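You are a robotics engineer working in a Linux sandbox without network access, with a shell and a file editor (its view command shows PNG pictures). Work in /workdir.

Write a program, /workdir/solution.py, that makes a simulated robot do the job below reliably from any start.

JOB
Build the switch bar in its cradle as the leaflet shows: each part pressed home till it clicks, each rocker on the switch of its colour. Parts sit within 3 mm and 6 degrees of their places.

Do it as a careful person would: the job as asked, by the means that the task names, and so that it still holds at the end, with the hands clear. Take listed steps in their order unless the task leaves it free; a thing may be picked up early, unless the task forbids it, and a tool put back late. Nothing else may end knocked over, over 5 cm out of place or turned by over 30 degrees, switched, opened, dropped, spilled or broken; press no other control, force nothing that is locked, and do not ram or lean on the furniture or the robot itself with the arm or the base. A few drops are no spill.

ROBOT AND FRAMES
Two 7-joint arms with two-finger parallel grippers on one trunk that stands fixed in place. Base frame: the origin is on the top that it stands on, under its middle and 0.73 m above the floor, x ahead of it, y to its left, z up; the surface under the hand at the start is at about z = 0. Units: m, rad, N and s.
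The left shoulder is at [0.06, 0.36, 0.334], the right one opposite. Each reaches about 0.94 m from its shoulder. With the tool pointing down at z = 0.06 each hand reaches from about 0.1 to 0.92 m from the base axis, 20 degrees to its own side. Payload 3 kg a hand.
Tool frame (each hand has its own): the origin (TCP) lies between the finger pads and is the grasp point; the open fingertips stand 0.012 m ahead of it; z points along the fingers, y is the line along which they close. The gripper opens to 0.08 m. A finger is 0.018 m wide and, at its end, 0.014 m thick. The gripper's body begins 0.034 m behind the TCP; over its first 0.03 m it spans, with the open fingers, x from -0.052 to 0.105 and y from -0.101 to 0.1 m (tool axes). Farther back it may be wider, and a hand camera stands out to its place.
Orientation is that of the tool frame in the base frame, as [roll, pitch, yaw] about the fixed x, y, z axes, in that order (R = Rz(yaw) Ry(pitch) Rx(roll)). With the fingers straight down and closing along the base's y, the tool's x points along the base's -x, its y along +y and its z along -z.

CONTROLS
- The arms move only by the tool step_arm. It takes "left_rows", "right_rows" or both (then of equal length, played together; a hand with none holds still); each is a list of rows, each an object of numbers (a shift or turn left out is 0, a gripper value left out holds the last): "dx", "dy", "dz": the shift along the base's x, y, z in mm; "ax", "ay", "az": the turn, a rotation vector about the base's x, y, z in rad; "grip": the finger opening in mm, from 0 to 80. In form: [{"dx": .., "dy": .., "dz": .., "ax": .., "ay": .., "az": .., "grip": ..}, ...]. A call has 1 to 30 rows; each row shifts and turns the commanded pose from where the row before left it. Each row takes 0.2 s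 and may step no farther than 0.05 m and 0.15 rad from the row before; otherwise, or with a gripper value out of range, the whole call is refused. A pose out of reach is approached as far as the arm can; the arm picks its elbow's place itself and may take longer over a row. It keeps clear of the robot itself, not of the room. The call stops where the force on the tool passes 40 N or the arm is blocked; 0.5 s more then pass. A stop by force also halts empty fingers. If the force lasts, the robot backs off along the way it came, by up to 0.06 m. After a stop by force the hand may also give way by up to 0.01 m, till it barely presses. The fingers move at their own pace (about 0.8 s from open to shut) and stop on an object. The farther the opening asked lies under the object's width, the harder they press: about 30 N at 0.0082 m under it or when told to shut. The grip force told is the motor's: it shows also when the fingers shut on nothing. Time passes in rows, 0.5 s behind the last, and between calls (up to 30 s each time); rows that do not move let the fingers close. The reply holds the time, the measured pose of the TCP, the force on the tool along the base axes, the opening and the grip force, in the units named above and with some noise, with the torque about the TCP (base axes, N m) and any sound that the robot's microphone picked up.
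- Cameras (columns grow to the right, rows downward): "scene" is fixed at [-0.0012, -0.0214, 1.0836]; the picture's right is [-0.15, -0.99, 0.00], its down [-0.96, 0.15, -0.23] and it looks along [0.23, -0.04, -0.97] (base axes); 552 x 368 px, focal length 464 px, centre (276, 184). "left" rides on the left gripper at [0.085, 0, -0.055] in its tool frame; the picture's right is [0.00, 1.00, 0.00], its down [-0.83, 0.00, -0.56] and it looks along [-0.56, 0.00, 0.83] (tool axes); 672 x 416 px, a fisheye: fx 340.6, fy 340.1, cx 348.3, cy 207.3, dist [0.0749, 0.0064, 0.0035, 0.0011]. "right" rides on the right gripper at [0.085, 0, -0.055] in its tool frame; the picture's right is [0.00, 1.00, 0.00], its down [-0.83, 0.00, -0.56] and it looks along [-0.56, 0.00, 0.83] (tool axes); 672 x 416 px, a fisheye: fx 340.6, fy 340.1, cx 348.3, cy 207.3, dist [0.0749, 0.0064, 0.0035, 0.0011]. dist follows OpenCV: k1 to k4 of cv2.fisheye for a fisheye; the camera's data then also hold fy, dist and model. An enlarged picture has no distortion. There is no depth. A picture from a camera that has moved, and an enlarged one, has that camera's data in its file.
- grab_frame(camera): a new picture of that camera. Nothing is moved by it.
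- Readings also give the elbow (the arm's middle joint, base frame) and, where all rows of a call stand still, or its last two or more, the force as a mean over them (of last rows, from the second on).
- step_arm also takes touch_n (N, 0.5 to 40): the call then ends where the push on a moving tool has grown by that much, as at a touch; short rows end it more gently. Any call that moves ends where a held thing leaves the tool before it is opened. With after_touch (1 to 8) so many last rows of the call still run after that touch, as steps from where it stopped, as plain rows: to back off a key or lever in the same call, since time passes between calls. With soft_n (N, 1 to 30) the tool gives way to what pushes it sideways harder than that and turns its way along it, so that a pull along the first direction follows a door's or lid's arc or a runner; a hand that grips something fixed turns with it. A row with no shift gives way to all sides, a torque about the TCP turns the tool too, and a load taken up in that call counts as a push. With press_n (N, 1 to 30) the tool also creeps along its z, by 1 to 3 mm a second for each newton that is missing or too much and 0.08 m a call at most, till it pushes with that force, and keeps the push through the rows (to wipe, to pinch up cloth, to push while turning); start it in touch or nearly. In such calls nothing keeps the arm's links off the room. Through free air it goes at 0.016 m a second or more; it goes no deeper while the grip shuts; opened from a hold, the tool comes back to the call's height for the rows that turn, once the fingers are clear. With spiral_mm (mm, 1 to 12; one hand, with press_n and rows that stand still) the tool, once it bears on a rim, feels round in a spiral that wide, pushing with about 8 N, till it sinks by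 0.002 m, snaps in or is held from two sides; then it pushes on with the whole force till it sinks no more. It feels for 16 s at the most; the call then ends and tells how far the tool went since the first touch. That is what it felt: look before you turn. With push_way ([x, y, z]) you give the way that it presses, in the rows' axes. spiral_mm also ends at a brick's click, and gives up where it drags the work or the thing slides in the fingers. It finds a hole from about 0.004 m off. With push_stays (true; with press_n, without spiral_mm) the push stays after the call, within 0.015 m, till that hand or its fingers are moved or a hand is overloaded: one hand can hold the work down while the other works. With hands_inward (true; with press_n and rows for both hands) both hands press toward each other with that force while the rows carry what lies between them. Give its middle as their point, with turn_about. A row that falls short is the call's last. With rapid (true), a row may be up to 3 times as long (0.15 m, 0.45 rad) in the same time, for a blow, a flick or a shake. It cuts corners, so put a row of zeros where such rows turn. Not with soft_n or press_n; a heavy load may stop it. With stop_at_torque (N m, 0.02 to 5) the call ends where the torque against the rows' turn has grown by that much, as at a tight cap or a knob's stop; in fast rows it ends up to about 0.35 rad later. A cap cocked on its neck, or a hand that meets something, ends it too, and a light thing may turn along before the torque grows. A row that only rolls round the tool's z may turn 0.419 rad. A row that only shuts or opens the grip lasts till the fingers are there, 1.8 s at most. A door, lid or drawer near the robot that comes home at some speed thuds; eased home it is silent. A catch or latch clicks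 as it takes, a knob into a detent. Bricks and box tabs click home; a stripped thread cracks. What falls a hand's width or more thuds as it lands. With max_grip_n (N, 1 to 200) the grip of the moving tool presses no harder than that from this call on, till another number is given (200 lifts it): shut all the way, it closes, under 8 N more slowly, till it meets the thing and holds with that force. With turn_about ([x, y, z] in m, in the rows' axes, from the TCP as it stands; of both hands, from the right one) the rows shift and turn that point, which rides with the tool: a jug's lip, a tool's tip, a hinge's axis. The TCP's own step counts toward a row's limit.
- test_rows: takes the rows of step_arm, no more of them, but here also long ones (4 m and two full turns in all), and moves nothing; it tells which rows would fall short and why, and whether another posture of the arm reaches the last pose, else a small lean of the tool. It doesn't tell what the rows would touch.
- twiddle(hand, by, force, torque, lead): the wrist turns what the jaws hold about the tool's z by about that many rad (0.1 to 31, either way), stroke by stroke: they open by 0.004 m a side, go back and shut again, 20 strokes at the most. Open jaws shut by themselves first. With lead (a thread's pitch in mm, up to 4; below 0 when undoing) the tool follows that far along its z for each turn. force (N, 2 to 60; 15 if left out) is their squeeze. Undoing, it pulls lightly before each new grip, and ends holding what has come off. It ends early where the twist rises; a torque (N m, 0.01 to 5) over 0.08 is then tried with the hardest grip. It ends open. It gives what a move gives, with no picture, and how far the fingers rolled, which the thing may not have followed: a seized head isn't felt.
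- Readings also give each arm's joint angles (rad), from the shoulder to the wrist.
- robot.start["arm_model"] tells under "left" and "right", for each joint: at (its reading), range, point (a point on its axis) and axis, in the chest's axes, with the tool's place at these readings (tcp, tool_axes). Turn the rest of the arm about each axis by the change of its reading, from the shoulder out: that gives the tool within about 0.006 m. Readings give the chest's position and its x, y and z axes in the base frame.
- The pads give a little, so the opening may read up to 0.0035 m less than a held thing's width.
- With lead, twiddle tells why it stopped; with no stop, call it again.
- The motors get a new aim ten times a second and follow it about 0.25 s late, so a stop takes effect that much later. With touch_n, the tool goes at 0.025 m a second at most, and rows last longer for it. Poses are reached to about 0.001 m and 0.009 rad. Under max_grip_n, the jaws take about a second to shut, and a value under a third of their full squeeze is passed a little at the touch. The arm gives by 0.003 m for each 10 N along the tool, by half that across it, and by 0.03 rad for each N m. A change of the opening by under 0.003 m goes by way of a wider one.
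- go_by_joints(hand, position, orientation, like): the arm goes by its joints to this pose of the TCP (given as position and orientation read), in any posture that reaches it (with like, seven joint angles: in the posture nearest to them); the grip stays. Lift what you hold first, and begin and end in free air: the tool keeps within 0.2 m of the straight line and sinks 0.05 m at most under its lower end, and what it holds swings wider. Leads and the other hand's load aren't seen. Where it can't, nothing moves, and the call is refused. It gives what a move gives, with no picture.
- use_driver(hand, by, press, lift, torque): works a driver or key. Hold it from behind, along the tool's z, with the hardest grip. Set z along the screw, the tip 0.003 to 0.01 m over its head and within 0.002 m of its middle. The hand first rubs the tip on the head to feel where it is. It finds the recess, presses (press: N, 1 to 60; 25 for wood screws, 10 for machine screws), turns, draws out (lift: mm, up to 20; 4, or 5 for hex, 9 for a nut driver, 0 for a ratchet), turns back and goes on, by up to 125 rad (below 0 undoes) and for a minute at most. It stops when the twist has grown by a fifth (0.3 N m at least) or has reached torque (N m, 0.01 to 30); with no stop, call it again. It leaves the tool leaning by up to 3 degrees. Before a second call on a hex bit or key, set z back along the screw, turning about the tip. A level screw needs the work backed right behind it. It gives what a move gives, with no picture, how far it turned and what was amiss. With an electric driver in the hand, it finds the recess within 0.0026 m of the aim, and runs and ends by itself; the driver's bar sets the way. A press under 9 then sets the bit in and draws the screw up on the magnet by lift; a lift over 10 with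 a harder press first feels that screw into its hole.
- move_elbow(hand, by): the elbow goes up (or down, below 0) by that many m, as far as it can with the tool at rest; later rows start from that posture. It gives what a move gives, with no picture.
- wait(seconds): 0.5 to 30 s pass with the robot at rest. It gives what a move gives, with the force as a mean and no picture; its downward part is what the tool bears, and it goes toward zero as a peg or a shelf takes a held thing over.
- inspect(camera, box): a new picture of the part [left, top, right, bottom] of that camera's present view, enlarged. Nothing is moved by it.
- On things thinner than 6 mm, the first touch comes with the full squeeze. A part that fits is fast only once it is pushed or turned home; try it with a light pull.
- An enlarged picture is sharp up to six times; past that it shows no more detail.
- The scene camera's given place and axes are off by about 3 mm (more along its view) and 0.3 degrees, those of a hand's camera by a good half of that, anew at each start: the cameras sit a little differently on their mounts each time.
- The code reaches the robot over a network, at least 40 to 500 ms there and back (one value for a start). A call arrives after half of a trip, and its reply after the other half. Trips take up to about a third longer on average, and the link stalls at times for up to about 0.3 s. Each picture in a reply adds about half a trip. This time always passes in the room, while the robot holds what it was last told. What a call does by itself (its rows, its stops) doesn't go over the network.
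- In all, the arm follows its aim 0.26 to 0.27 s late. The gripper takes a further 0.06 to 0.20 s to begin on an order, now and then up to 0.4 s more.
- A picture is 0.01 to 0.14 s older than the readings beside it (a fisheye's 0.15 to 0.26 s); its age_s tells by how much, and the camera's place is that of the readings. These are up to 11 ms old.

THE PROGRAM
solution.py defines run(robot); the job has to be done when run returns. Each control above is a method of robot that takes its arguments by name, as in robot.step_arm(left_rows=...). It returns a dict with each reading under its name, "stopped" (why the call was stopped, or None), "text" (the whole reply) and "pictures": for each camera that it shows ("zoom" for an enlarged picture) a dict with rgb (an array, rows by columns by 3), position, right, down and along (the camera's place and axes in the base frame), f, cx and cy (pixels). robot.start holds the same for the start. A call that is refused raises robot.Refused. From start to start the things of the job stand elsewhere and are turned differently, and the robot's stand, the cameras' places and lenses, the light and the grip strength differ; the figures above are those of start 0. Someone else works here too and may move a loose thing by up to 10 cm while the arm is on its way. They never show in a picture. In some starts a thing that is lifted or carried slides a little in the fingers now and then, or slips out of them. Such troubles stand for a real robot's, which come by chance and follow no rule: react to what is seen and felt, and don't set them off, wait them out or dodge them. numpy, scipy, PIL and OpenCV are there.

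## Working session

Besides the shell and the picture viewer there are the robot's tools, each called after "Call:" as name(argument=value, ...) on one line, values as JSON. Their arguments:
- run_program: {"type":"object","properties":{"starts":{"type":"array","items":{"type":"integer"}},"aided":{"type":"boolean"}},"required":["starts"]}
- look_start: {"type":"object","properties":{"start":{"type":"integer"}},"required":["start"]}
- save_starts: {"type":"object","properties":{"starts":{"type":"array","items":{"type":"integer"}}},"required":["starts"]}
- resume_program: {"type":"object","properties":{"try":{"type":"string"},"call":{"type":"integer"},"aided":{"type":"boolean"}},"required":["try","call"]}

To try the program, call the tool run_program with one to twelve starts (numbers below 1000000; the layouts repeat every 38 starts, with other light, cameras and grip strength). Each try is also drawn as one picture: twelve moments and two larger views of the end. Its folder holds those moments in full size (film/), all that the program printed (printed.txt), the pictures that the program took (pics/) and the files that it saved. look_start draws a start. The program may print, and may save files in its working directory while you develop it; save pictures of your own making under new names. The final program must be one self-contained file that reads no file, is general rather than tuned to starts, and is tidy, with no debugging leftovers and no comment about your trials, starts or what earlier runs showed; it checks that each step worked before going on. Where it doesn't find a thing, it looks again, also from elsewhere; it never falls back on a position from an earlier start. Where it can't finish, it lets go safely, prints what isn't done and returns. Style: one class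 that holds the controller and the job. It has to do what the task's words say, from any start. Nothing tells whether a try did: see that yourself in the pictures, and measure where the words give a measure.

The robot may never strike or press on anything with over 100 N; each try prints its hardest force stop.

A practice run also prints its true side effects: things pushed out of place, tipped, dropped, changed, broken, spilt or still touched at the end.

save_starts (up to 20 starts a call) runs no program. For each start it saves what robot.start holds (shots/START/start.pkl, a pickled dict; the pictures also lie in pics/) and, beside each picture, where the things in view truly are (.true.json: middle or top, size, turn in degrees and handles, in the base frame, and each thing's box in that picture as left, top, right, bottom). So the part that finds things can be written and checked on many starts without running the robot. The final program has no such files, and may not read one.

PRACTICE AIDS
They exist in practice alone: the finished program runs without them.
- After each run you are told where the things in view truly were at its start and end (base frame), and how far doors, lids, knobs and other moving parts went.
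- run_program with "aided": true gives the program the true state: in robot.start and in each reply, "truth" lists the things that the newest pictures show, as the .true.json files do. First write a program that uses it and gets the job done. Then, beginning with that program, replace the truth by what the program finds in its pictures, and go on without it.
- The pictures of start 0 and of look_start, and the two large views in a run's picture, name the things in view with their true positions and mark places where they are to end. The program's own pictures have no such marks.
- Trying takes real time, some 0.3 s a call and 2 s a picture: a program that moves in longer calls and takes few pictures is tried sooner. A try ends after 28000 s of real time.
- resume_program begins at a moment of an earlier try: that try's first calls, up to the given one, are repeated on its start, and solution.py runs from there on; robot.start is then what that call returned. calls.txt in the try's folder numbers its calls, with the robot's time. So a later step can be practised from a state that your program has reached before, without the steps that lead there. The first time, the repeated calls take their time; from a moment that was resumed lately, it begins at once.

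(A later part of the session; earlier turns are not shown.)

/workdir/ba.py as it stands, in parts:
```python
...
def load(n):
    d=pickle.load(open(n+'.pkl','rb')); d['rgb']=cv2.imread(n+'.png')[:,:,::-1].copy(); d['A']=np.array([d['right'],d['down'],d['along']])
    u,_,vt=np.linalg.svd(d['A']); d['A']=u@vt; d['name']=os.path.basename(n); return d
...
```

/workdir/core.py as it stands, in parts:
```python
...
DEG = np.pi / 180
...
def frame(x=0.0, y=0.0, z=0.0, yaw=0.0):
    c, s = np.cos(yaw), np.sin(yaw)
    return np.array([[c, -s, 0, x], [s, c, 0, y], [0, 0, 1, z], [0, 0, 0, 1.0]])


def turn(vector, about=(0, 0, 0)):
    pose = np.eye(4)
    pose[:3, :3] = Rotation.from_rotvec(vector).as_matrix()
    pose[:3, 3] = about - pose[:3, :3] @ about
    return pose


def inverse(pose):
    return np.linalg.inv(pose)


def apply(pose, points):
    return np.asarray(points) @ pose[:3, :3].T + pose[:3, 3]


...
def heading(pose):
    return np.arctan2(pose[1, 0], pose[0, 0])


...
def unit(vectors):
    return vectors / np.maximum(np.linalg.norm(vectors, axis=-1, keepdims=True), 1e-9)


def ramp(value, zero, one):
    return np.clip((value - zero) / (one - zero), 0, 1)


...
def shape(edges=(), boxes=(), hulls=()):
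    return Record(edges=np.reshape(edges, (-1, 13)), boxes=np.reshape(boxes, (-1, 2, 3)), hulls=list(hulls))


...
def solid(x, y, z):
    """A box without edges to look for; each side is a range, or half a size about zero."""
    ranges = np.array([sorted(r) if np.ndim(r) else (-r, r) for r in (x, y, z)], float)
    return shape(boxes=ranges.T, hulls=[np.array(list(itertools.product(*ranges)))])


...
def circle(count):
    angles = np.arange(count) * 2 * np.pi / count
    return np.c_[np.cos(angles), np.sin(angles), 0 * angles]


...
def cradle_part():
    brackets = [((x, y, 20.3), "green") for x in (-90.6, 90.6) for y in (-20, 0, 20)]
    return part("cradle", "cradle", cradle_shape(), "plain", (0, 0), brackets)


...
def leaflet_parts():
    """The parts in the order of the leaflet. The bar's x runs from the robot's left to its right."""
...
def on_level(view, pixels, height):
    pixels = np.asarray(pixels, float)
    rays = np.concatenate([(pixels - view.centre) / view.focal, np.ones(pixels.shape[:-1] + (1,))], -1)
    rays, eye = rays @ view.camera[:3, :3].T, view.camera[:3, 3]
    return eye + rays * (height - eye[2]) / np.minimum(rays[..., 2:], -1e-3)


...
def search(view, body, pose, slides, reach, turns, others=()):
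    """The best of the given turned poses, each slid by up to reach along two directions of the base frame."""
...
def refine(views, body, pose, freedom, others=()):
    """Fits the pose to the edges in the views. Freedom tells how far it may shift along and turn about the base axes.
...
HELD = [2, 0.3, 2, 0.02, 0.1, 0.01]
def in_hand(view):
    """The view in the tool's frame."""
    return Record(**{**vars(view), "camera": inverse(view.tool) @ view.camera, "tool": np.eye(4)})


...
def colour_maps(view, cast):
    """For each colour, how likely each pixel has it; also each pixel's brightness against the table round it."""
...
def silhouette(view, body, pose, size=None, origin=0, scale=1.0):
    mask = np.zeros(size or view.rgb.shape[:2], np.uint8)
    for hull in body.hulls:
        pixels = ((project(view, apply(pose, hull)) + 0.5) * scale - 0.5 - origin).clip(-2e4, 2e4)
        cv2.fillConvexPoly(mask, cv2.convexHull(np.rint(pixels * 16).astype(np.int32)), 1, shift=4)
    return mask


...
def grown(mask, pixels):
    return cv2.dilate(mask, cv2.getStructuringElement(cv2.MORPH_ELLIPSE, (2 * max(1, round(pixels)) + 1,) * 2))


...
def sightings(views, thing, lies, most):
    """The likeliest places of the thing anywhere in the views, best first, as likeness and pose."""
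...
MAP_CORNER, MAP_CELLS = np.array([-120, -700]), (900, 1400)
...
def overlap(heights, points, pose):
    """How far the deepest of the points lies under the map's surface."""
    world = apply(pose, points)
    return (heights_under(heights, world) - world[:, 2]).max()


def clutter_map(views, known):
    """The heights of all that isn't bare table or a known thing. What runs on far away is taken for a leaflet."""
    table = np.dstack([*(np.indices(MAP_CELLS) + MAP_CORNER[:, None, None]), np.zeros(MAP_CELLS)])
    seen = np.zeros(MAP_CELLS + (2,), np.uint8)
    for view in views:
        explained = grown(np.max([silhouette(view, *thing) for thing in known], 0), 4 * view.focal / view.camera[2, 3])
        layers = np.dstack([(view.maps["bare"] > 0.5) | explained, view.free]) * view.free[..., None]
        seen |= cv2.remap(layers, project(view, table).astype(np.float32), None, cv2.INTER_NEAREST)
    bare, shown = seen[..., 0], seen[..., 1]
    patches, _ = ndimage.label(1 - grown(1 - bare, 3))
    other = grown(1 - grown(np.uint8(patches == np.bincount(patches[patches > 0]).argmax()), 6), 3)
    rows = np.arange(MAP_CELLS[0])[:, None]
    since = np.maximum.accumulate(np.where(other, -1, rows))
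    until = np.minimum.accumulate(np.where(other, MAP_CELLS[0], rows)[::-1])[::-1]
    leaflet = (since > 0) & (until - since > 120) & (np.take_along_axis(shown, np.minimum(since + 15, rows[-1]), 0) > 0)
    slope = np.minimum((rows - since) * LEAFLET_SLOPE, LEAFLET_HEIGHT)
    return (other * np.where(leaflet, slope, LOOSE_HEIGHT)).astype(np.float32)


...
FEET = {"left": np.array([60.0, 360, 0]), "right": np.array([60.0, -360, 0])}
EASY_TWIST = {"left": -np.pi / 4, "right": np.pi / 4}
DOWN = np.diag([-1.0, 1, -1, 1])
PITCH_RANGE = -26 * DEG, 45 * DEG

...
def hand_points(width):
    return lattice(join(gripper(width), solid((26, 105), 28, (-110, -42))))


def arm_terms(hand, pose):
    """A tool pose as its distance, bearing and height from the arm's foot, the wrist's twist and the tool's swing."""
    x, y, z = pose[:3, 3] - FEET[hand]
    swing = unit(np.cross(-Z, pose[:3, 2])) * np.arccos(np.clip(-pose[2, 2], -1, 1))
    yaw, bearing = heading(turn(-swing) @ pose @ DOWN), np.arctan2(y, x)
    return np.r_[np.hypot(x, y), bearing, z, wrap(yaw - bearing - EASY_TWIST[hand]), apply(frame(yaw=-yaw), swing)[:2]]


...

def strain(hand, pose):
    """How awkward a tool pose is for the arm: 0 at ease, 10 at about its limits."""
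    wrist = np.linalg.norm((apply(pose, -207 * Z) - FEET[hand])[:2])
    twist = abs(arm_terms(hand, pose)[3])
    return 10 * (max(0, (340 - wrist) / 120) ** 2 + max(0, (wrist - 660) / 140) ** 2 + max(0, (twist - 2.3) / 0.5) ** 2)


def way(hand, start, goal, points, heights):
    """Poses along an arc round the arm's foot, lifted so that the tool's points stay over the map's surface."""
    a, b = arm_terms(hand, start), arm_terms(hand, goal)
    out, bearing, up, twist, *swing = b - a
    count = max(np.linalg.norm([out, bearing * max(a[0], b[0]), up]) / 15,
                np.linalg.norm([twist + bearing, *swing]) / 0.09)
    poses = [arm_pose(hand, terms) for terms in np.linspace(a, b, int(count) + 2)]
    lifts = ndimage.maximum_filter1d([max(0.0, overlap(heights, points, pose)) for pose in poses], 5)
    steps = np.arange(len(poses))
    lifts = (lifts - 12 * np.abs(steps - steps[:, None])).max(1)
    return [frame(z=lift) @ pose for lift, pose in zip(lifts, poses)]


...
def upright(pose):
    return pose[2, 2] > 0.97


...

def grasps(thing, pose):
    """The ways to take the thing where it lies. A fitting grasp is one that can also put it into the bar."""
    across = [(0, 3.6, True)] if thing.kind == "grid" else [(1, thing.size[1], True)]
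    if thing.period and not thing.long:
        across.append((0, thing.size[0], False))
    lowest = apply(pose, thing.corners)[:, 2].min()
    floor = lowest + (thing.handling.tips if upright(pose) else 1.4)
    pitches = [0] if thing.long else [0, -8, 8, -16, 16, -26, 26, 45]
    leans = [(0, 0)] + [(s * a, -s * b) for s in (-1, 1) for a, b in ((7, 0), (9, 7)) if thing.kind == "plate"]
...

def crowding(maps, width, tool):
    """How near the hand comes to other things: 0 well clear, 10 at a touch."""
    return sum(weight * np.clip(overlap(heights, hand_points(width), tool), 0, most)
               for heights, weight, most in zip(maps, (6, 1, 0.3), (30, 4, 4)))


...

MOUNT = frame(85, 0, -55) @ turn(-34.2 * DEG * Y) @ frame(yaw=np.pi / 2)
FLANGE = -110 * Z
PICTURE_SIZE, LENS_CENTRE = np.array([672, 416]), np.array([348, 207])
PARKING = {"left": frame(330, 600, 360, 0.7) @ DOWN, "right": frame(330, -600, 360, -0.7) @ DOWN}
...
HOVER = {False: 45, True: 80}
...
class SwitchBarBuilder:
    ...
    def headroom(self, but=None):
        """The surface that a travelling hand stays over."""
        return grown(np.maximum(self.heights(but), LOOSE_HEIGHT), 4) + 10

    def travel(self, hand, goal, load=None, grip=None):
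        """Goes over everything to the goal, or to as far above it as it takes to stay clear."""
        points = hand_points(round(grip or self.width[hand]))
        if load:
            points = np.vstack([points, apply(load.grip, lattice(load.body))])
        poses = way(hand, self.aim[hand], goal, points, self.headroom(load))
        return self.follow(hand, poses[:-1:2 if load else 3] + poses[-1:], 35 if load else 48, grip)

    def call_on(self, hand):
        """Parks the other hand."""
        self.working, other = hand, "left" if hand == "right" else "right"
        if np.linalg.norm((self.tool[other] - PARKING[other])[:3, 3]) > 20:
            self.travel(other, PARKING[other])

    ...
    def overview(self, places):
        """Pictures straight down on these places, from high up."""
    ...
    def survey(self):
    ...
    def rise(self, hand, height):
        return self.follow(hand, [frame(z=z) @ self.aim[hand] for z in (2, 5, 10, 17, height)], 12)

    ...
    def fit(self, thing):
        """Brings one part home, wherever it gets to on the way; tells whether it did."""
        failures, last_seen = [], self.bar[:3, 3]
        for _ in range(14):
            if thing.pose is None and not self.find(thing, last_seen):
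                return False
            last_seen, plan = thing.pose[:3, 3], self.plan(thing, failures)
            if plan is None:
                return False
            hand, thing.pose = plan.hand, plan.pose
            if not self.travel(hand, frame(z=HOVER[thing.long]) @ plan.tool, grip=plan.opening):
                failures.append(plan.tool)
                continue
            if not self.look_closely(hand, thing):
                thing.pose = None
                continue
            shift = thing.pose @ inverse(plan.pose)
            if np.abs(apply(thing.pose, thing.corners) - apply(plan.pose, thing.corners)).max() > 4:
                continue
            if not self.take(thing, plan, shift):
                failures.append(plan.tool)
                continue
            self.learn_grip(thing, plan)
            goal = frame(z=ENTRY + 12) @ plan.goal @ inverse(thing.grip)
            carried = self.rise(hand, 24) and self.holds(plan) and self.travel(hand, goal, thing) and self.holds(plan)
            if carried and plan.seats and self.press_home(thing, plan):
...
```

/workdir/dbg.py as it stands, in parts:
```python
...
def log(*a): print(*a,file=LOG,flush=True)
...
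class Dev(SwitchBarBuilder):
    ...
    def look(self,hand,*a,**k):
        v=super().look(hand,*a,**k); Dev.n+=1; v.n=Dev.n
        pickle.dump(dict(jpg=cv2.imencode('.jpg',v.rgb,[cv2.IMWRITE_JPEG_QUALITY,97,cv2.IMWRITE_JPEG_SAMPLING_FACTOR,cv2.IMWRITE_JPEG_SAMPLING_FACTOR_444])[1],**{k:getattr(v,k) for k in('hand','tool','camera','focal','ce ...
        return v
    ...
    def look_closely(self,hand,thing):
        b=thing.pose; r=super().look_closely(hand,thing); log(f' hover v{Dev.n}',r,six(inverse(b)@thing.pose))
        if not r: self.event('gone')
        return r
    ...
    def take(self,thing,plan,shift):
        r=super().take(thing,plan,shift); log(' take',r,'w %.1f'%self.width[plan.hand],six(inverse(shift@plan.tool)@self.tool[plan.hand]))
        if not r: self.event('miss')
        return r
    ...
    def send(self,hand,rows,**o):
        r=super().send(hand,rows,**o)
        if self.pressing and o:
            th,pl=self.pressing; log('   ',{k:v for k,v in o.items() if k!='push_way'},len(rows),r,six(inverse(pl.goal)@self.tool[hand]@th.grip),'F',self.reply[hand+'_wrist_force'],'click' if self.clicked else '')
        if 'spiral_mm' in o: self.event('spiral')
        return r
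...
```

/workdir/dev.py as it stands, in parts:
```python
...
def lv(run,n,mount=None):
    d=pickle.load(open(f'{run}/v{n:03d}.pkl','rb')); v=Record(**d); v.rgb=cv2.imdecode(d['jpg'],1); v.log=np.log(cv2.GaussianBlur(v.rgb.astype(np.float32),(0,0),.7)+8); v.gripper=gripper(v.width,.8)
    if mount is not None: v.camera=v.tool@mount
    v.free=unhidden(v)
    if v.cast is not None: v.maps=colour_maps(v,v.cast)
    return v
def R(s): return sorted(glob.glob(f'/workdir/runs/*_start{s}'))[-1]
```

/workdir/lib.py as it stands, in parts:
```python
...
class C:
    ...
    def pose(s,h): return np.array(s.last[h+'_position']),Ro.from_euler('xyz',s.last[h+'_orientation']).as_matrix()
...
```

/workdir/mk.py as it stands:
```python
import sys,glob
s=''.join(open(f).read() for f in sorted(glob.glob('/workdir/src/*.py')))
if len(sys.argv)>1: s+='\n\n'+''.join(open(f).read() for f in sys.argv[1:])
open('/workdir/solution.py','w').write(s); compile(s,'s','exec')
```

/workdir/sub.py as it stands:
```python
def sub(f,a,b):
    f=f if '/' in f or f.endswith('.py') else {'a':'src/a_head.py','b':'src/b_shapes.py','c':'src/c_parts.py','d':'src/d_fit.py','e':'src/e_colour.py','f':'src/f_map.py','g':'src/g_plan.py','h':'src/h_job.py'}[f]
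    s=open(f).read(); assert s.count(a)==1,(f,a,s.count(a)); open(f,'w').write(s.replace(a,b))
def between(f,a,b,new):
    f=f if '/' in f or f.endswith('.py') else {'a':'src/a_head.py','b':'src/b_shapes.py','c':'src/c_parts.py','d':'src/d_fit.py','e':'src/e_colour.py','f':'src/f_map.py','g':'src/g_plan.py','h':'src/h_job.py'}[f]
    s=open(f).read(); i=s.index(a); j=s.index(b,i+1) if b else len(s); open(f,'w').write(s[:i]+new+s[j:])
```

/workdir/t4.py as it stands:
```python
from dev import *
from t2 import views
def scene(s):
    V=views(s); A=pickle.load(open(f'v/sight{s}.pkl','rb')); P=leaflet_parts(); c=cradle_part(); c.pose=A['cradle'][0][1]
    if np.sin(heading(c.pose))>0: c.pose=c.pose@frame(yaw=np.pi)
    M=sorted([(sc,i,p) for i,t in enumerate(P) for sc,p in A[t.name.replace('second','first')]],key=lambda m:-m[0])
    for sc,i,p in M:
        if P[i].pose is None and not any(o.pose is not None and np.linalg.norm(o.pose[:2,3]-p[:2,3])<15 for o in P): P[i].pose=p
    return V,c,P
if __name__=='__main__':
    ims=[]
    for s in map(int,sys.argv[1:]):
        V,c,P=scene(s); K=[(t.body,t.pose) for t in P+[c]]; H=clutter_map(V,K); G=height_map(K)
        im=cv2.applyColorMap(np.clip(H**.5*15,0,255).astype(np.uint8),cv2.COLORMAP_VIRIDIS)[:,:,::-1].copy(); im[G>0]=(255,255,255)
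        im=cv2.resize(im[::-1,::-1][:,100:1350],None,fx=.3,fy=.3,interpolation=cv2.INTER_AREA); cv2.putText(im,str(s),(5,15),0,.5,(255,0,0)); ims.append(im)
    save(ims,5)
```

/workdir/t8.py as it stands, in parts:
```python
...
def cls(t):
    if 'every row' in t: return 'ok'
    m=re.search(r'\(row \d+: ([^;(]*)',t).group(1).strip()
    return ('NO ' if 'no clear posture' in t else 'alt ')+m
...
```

View /workdir/v/a.png

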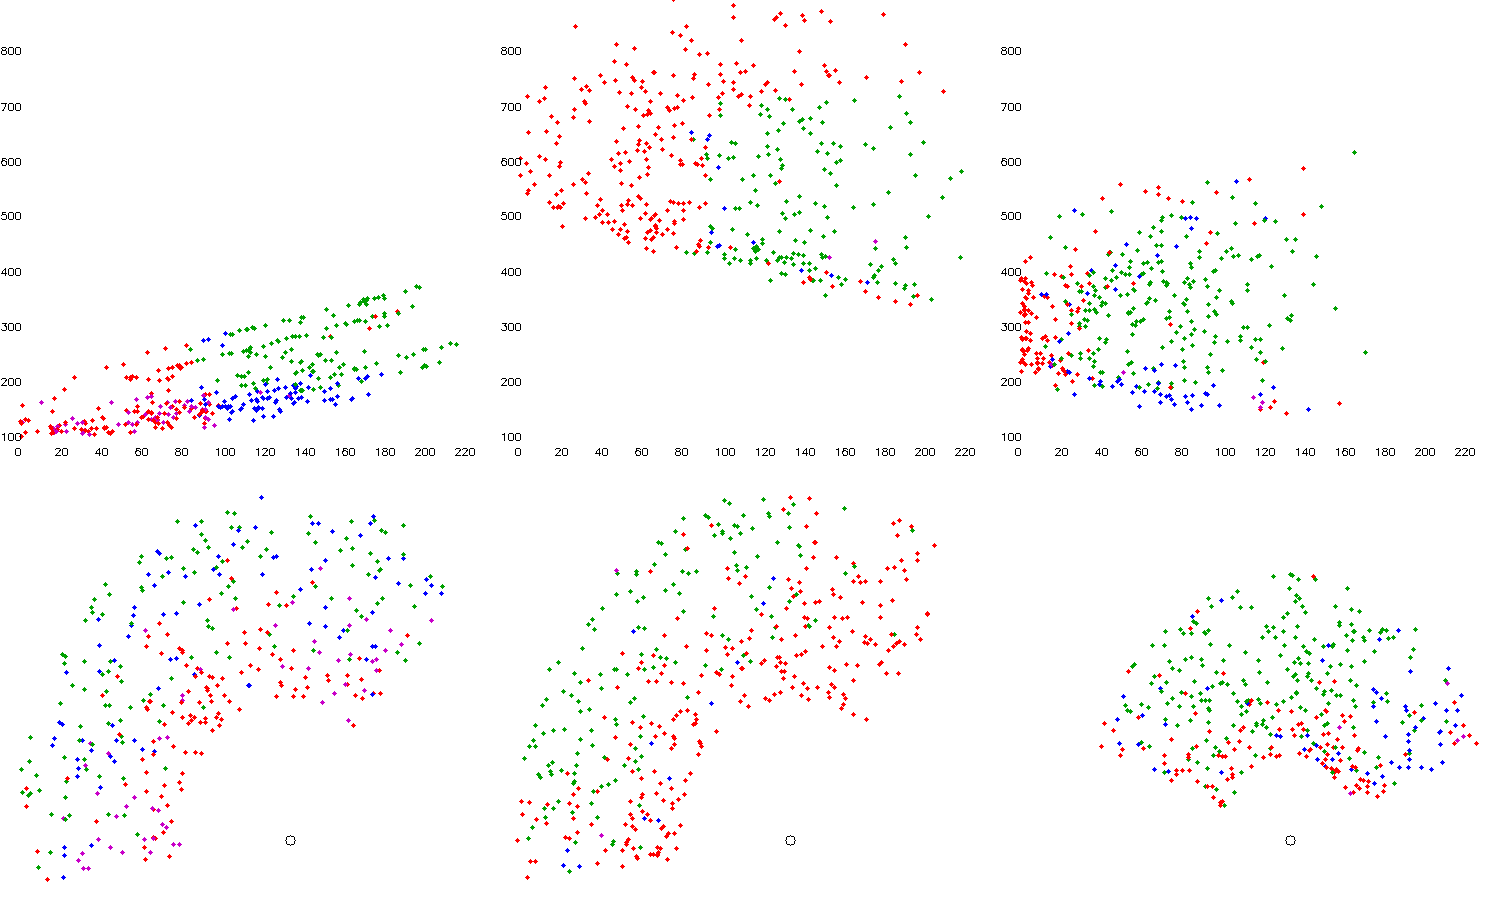

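```bash
cd /workdir && python - <<'E'
from sub import *
between('g','def strain(','def way(','''def strain(hand, pose):
    """How awkward a tool pose is for the arm: 0 at ease, 10 at about its limits."""
    wrist = apply(pose, -207 * Z)
    shoulder = FEET[hand] + 334 * Z - wrist
    span = np.hypot(shoulder @ pose[:3, 2], np.linalg.norm(np.cross(shoulder, pose[:3, 2])) - 88)
    points = np.vstack([apply(pose, hand_points(60)), apply(pose, WRIST_POINTS)])[:, :2]
    gap = min(np.linalg.norm(points - place, axis=1).min() - radius for place, radius in POSTS)
    excess = (335 - span) / 130, (span - 565) / 150, (50 - gap) / 50, (abs(arm_terms(hand, pose)[3]) - 1.9) / 0.95
    return 10 * sum(max(0, share) ** 4 for share in excess)


''')
sub('g','DOWN = np.diag','''POSTS = (FEET["left"][:2], 97), (FEET["right"][:2], 97), ((0, 0), 30)
WRIST_POINTS = np.vstack([circle(12) * 50 - z * Z for z in (120, 190, 260)])
DOWN = np.diag''')
E
cat > t9.py <<'E'
from t8 import *
S=np.array([strain(r.h,r.P) for r in rows]); ok=np.array([r.cls=='ok' for r in rows])
for a,b in zip((0,1,3,6,10,15,25,50),(1,3,6,10,15,25,50,1e9)): m=(S>=a)&(S<b); print(a,b,m.sum(),ok[m].mean().round(2))
for r,s in zip(rows,S):
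    if s<5 and r.cls!='ok': print(r.reg,r.h,r.P[:2,3].round(),'wrist',apply(r.P,-207*Z).round(),r.pitch,'tw %.1f'%arm_terms(r.h,r.P)[3],'%.1f'%s,r.cls[:40],re.search(r'short: (row [\d, ]*)',r.t).group(1),r.n)
E
python t9.py | cut -c1-170 | head -70
```

```text
0 1 203 1.0
1 3 80 0.92
3 6 75 0.89
6 10 65 0.82
10 15 82 0.61
15 25 139 0.35
25 50 177 0.11
50 1000000000.0 420 0.0
mast left [  49. -111.] wrist [  57. -167.  217.] -16 tw -2.2 1.4 alt the arm would meet the other arm row 13  14
mast right [ 68. -24.] wrist [245.   2. 122.] 60 tw -2.2 1.8 alt the arm would meet the robot's body row 14  14
other right [ 41. 169.] wrist [-68.  72. 164.] 45 tw 1.5 2.0 alt the arm would meet the robot's body row 13, 14  14
mast right [143. -82.] wrist [143. -82. 225.] 0 tw -1.4 4.4 alt the arm would meet the robot's body row 14  14
other right [129. 234.] wrist [145.  55. 122.] 60 tw 2.6 3.6 alt joint 2, 5 at its end row 14  14
own left [123. 237.] wrist [279. 148. 122.] 60 tw 1.4 4.9 alt the arm would meet the robot's body row 13, 14  14
mast left [95. 76.] wrist [ 95.  76. 225.] 0 tw -0.0 5.0 alt joint 4 at its end row 14  14
mast left [75. 16.] wrist [240. -54. 122.] 60 tw 1.9 1.8 alt the arm would meet the robot's body row 14  14
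mast left [163. -84.] wrist [  28. -139.  164.] 45 tw -0.6 2.4 NO the arm would meet the robot's body row 13, 14  14
mast left [  83. -113.] wrist [  89. -170.  217.] 16 tw 0.8 0.8 alt the arm would meet the other arm row 13  14
other right [252. 202.] wrist [215.  27. 122.] 60 tw 2.5 1.4 NO joint 5 at its end row 13, 14  14
mast left [171. -63.] wrist [  91. -107.  204.] -26 tw 2.6 3.3 alt the arm would meet the robot's body row 13, 14  14
other right [ 87. 116.] wrist [144.  45. 204.] -26 tw -0.1 4.3 NO the arm would meet the robot's body row 14  14
```

```bash
cd /workdir && export OMP_NUM_THREADS=1 OPENBLAS_NUM_THREADS=1 && cat > t10.py <<'E'
from dev import *
import resource,time
def rss(s): print(s,resource.getrusage(0).ru_maxrss//1024,'MB','%.1f s'%time.process_time())
rss('import'); r=R(8)
V=[lv(r,n) for n in range(1,7)]
for v in V: v.maps=colour_maps(v,np.zeros(2))
print(V[0].rgb.shape,{k:m.dtype for k,m in V[0].maps.items()}); rss('maps')
c=cradle_part(); f=sightings(V,c,[frame()],4); rss('cradle')
clutter_map(V,[(c.body,f[0][1])]); rss('clutter')
for t in leaflet_parts(): sightings(V,t,[frame()],14 if t.kind=='module' else 6)
rss('parts')
E
python t10.py; cat > t11.py <<'E'
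from dev import *
# agreement of the across-edges in the grip views
out={}
for r in sorted(glob.glob('runs/02[56]_*')):
    for f in sorted(glob.glob(r+'/v*.pkl')):
        d=pickle.load(open(f,'rb'))
        if d['by']!='learn_grip': continue
        v=lv(r,int(f[-7:-4])); t=[t for t in leaflet_parts() if t.name==d['now']][0]; g=[p for p in d['parts'] if p[0]==t.name][0][2]
        pose,a=refine([v],t.body,v.tool@g,[.7,.7,0,0,0,.006]); b=refine([in_hand(v)],t.body,inverse(v.tool)@pose,HELD)[1]
        e=t.body.edges; m=np.abs(e[:,3:6]@g[0,:3])<.75; sh=shape(e[m],t.body.boxes)
        c=refine([in_hand(v)],sh,inverse(v.tool)@pose,[.3,0,.3,0,0,0])[1]
        out.setdefault(t.name,[]).append((round(c,2),round(a,2),r[-7:]+':'+f[-6:-4]))
for k,o in out.items(): o.sort(); print(k,[(float(a),float(b),c) for a,b,c in o[:3]],'median',o[len(o)//2][:2])
E
python t11.py | sed 's/np.float64//g'
```

```text
import 92 MB 0.5 s
(672, 672, 3) {'wood': dtype('float32'), 'bare': dtype('float32'), 'tone': dtype('float32'), 'orange': dtype('float32'), 'red': dtype('float32'), 'blue': dtype('float32'), 'green': dtype('float32'), 'warm': dtype('float32'), 'plain': dtype('float32')}
maps 253 MB 1.0 s
cradle 257 MB 2.2 s
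clutter 360 MB 3.0 s
parts 360 MB 18.3 s
back box [(0.15, 0.32, '_start5:16'), (0.68, 0.8, 'start13:16'), (0.71, 0.75, 'start14:16')] median ((0.82), (0.84))
red strip [(0.91, 0.91, '_start4:20'), (0.91, 0.93, '_start1:20'), (0.91, 0.93, 'start20:20')] median ((0.93), (0.92))
blue strip [(0.7, 0.72, '_start1:57'), (0.77, 0.78, '_start1:36'), (0.78, 0.77, '_start1:39')] median ((0.86), (0.92))
grid [(0.82, 0.71, '_start2:28'), (0.86, 0.72, '_start7:28'), (0.86, 0.73, '_start4:34')] median ((0.9), (0.74))
pilot [(0.54, 0.6, 'start13:32'), (0.85, 0.86, '_start8:35'), (0.87, 0.88, 'start10:32')] median ((0.9), (0.91))
red switch [(0.85, 0.85, 'start10:36'), (0.85, 0.87, '_start8:39'), (0.88, 0.89, '_start7:36')] median ((0.9), (0.91))
blue switch [(0.85, 0.87, 'start13:41'), (0.87, 0.88, '_start3:40'), (0.87, 0.88, '_start8:43')] median ((0.9), (0.91))
dimmer [(0.83, 0.83, 'start10:44'), (0.86, 0.86, '_start2:44'), (0.88, 0.88, 'start13:45')] median ((0.91), (0.92))
first outlet [(0.71, 0.7, 'start10:48'), (0.72, 0.73, '_start2:48'), (0.84, 0.84, '_start8:51')] median ((0.88), (0.88))
second outlet [(0.8, 0.8, '_start8:55'), (0.85, 0.86, 'start14:59'), (0.88, 0.9, '_start2:52')] median ((0.91), (0.91))
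face plate [(0.67, 0.49, '_start4:71'), (0.76, 0.5, '_start4:67'), (0.95, 0.6, '_start8:59')] median ((0.99), (0.92))
lens [(0.49, 0.52, 'start20:63'), (0.93, 0.93, 'start13:57'), (0.95, 0.95, 'start10:60')] median ((0.97), (0.96))
red rocker [(0.92, 0.88, '_start6:68'), (0.95, 0.95, '_start7:64'), (0.96, 0.96, '_start2:64')] median ((0.98), (0.98))
blue rocker [(0.92, 0.9, '_start8:71'), (0.92, 0.97, '_start2:68'), (0.94, 0.92, '_start6:72')] median ((0.95), (0.96))
knob [(0.64, 0.64, 'start14:85'), (0.67, 0.64, '_start4:88'), (0.68, 0.73, 'start10:75')] median ((0.79), (0.79))
```

```bash
cd /workdir && python - <<'E'
from sub import *
between('f','    table = np.dstack','    bare, shown =','''    seen = np.zeros(MAP_CELLS + (2,), np.uint8)
    for view in views:
        explained = grown(np.max([silhouette(view, *thing) for thing in known], 0), 4 * view.focal / view.camera[2, 3])
        layers = np.dstack([(view.maps["bare"] > 0.5) | explained, view.free]) * view.free[..., None]
        pixels = np.array([[0, 0], [0, 600], [600, 600], [600, 0]], np.float32)
        cells = np.float32(on_level(view, pixels, 0)[:, 1::-1] - MAP_CORNER[::-1])
        seen |= cv2.warpPerspective(layers, cv2.getPerspectiveTransform(pixels, cells), MAP_CELLS[::-1],
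                                    flags=cv2.INTER_NEAREST)
''')
between('g','def grasps(','def crowding(','''def stances(thing, pose):
    """The poses that the thing may have between the shut fingers, and how far it has to turn to get there."""
    if thing.period:
        middle = apply(pose, thing.middle)
        return [(turn(Z * skew * DEG, middle) @ pose, skew) for skew in ([0] if thing.long else [0, -15, 15, -30, 30])]
    if abs(pose[2, 2]) > 0.97:
        return [(pose @ frame(yaw=spin * DEG), 0) for spin in range(0, 180, 15)]
    return [(pose @ frame(yaw=np.arctan2(pose[2, 1], pose[2, 0])), 0)]


def grasps(thing, pose):
    """The ways to take the thing where it lies. A fitting grasp is one that can also put it into the bar; one that
    rights it can roll it so far that it ends nearer to upright when it is set down."""
    across = [(0, 3.6, True)] if thing.kind == "grid" else [(1, thing.size[1], True)]
    if thing.period and not thing.long:
        across.append((0, thing.size[0], False))
    floor = pose[2, 3] + thing.handling.tips if upright(pose) else apply(pose, thing.corners)[:, 2].min() + 1.4
    leans = [(0, 0)] + [(s * a, -s * b) for s in (-1, 1) for a, b in ((7, 0), (9, 7)) if thing.kind == "plate"]
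    for (lying, skew), (axis, width, fitting), side in itertools.product(stances(thing, pose), across, (-1, 1)):
        closing, middle = side * lying[:3, axis], apply(lying, thing.handling.grip * Z)
        if abs(closing[2]) > 0.55:
            continue
        level = frame(*middle, np.arctan2(-closing[0], closing[1]))
        tipped = np.arctan2(lying[:3, 2] @ level[:3, 0], lying[2, 2])
        pitches = [np.clip(tipped, *PITCH_RANGE)] if thing.long else np.array([0, -8, 8, -16, 16, -26, 26, 45]) * DEG
        span = width / np.cos(skew * DEG) + 18 * np.tan(abs(skew) * DEG)
        for pitch, (lean, aside), room in itertools.product(pitches, leans, (3,) if thing.kind == "grid" else (6, 3)):
            dip = 12.3 * np.cos(pitch) + 9 * abs(np.sin(pitch))
            tool = level @ turn(X * lean * DEG) @ turn(Y * pitch) @ DOWN
            tool = tool @ frame(z=min(0, (middle[2] - floor - dip) / np.cos(pitch)))
            wanted = -tipped if abs(tipped) < 2.1 else -np.sign(pitch or 1) * (np.pi / 2 + min(0, abs(tipped) - np.pi))
            roll = np.clip(pitch + wanted, *PITCH_RANGE) - pitch
            rights = abs(wanted - roll) < 0.38
            yield Record(pose=lying, level=level, tool=frame(*level[:3, 1] * aside) @ tool, grip=inverse(tool) @ lying,
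                         width=width, opening=round(min(80, span + 2 * (room + abs(aside)))), pitch=pitch,
                         roll=roll if rights else 0.0, rights=rights, skew=skew,
                         fitting=fitting and upright(pose) and not skew and abs(pitch - tipped) < 20 * DEG,
                         cost=((pitch - tipped * upright(pose)) / DEG / 16) ** 2 * (1 if upright(pose) else 0.2)
                         + (abs(lean) + abs(aside) + abs(skew)) / 5 + (6 - room) / 2)


def vantage_points(hand, point, headroom):
    """Tool poses that show a point from four sides, as far as the arm has room, and how awkward they are."""
    options, chosen, total = [], [], 0
    for yaw, pitch in itertools.product(np.arange(12) * 30 * DEG, np.array([-10, 10, 30, 50]) * DEG):
        tool = frame(*point, yaw) @ turn(Y * pitch) @ frame(z=100) @ DOWN
        lift = max(0, overlap(headroom, hand_points(80), tool))
        tool = frame(z=lift) @ tool
        options.append((strain(hand, tool) + lift / 15 + 3 * pitch, tool, unit(apply(tool, MOUNT[:3, 3]) - point)))
    for _ in range(4):
        costs = [cost + sum(25 * ramp(sight @ other[2], 0.4, 1) ** 2 for other in chosen) for cost, _, sight in options]
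        chosen, total = chosen + [options[np.argmin(costs)]], total + min(costs)
    return total, sorted((tool for _, tool, _ in chosen), key=lambda tool: arm_terms(hand, tool)[3])


''')
sub('h','MOUNT = frame(85, 0, -55) @ turn(-34.2 * DEG * Y) @ frame(yaw=np.pi / 2)\n','')
sub('g','PITCH_RANGE =','MOUNT = frame(85, 0, -55) @ turn(-34.2 * DEG * Y) @ frame(yaw=np.pi / 2)\nPITCH_RANGE =')
sub('h','''            hand, thing.pose = plan.hand, plan.pose
''','''            hand, planned = plan.hand, thing.pose if thing.period else plan.pose
            thing.pose = planned
''')
sub('h','shift = thing.pose @ inverse(plan.pose)','shift = thing.pose @ inverse(planned)')
sub('h','apply(plan.pose, thing.corners)).max() > 4','apply(planned, thing.corners)).max() > 4')
E
cat > e2.py <<'E'
def truth_of(j,thing,near):
    r=j.robot.inspect(camera='scene',box=[0,0,552,368]); t=r.get('truth') or []; t=t['things'] if isinstance(t,dict) else t
    c=[x for x in t if all(w in x['name'] for w in thing.name.split() if w not in('first','second'))]
    return min(c,key=lambda x:np.linalg.norm(np.array(x['centre'][:2])*1000-near[:2])) if c else None
def run(robot):
    j=Dev(robot); j.limit=1e9; j.survey(); rng=np.random.default_rng(); out=[]
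    for thing in sorted(j.parts,key=lambda t:(t.long,rng.random())):
        j.thing=thing; j.now=thing.name; log('==',thing.name)
        if thing.pose is None: continue
        plan=j.plan(thing,[])
        if plan is None: continue
        h=plan.hand; planned=thing.pose=thing.pose if thing.period else plan.pose
        if not j.travel(h,frame(z=HOVER[thing.long])@plan.tool,grip=plan.opening) or not j.look_closely(h,thing): thing.pose=None; continue
        if not j.take(thing,plan,thing.pose@inverse(planned)): thing.pose=None; continue
        thing.grip=plan.grip; j.taken=j.t,j.tool[h][:3,3]; j.rise(h,24)
        for k in range(200):
            p=np.array([rng.uniform(230,400),rng.uniform(-280,200)]) if not thing.long else thing.pose[:2,3]*.6+j.bar[:2,3]*.4+rng.normal(size=2)*15
            G=frame(*p,rng.uniform(45,65),heading(j.aim[h]@DOWN)+rng.normal()*.5)@turn(Y*(0 if thing.long else rng.choice([-26,45,45,30]))*DEG)@DOWN
            if strain(h,G)<2: break
        j.travel(h,G,thing); d=unit(np.r_[rng.normal(size=2),0])*(3 if thing.long else 22)
        j.send(h,[{'grip':min(80,plan.width+25.),'dx':d[0]*s,'dy':d[1]*s} for s in (.3,1,1,1)]+[{'dz':40},{'dz':40}]); j.aim[h]=j.tool[h]
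        near=j.tool[h][:3,3]; thing.pose=None; j.travel(h,PARKING[h],grip=80); tr=truth_of(j,thing,near); log(tr)
        if tr is None: continue
        c=np.array(tr['centre'])*1000
        if c[2]<0: continue
        o=j.overview({h:[np.clip(near[:2],(200,-450),(450,300))]})[0].n
        pt=np.r_[c[:2]+rng.normal(size=2)*4,12]; hr=j.headroom(); h=min(FEET,key=lambda k:vantage_points(k,pt,hr)[0]); j.call_on(h); ns=[]
        for T in vantage_points(h,pt,hr)[1]:
            if j.travel(h,T,grip=80): ns.append(j.look(h,pt+solid(*[np.linalg.norm(thing.size)/2+12]*2,15).hulls[0]).n)
        out.append((thing.name,tr,o,ns,pt)); pickle.dump(out,open('drops.pkl','wb'))
        cell=np.rint(c[:2]-MAP_CORNER).astype(int); cv2.circle(j.clutter,tuple(cell[::-1].tolist()),int(np.linalg.norm(thing.size)/2*(.5 if thing.long else 1)),35.,-1)
    print([(n,t['tilt']) for n,t,*_ in out])
E
python mk.py dbg.py e2.py; python t4.py 38 57 74 >/dev/null
```

```text
(no output)
```

View /workdir/v/a.png

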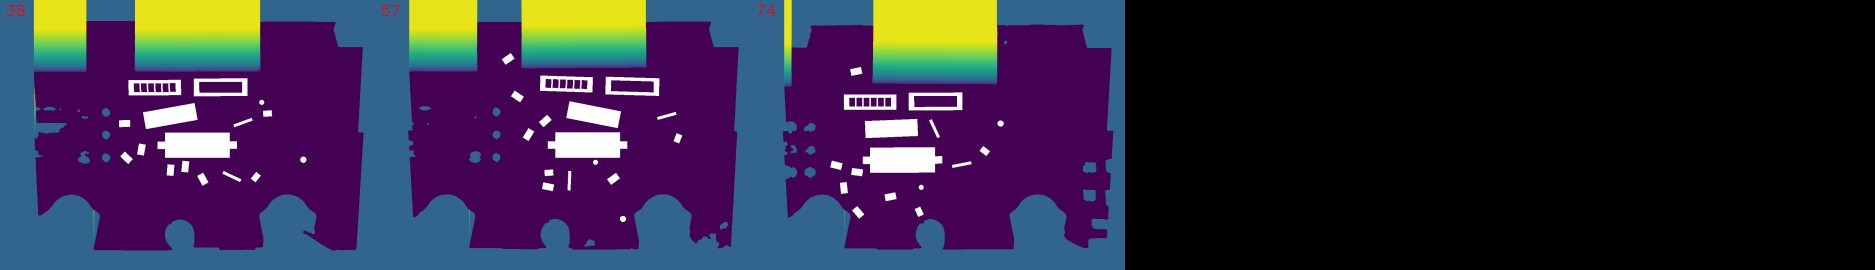

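```bash
cd /workdir && python - <<'E'
from sub import *
sub('f','    slope = np.minimum','    leaflet = cv2.morphologyEx(np.uint8(leaflet), cv2.MORPH_OPEN, np.ones((1, 31), np.uint8))\n    slope = np.minimum')
E
python mk.py dbg.py e2.py
```

```text
(no output)
```

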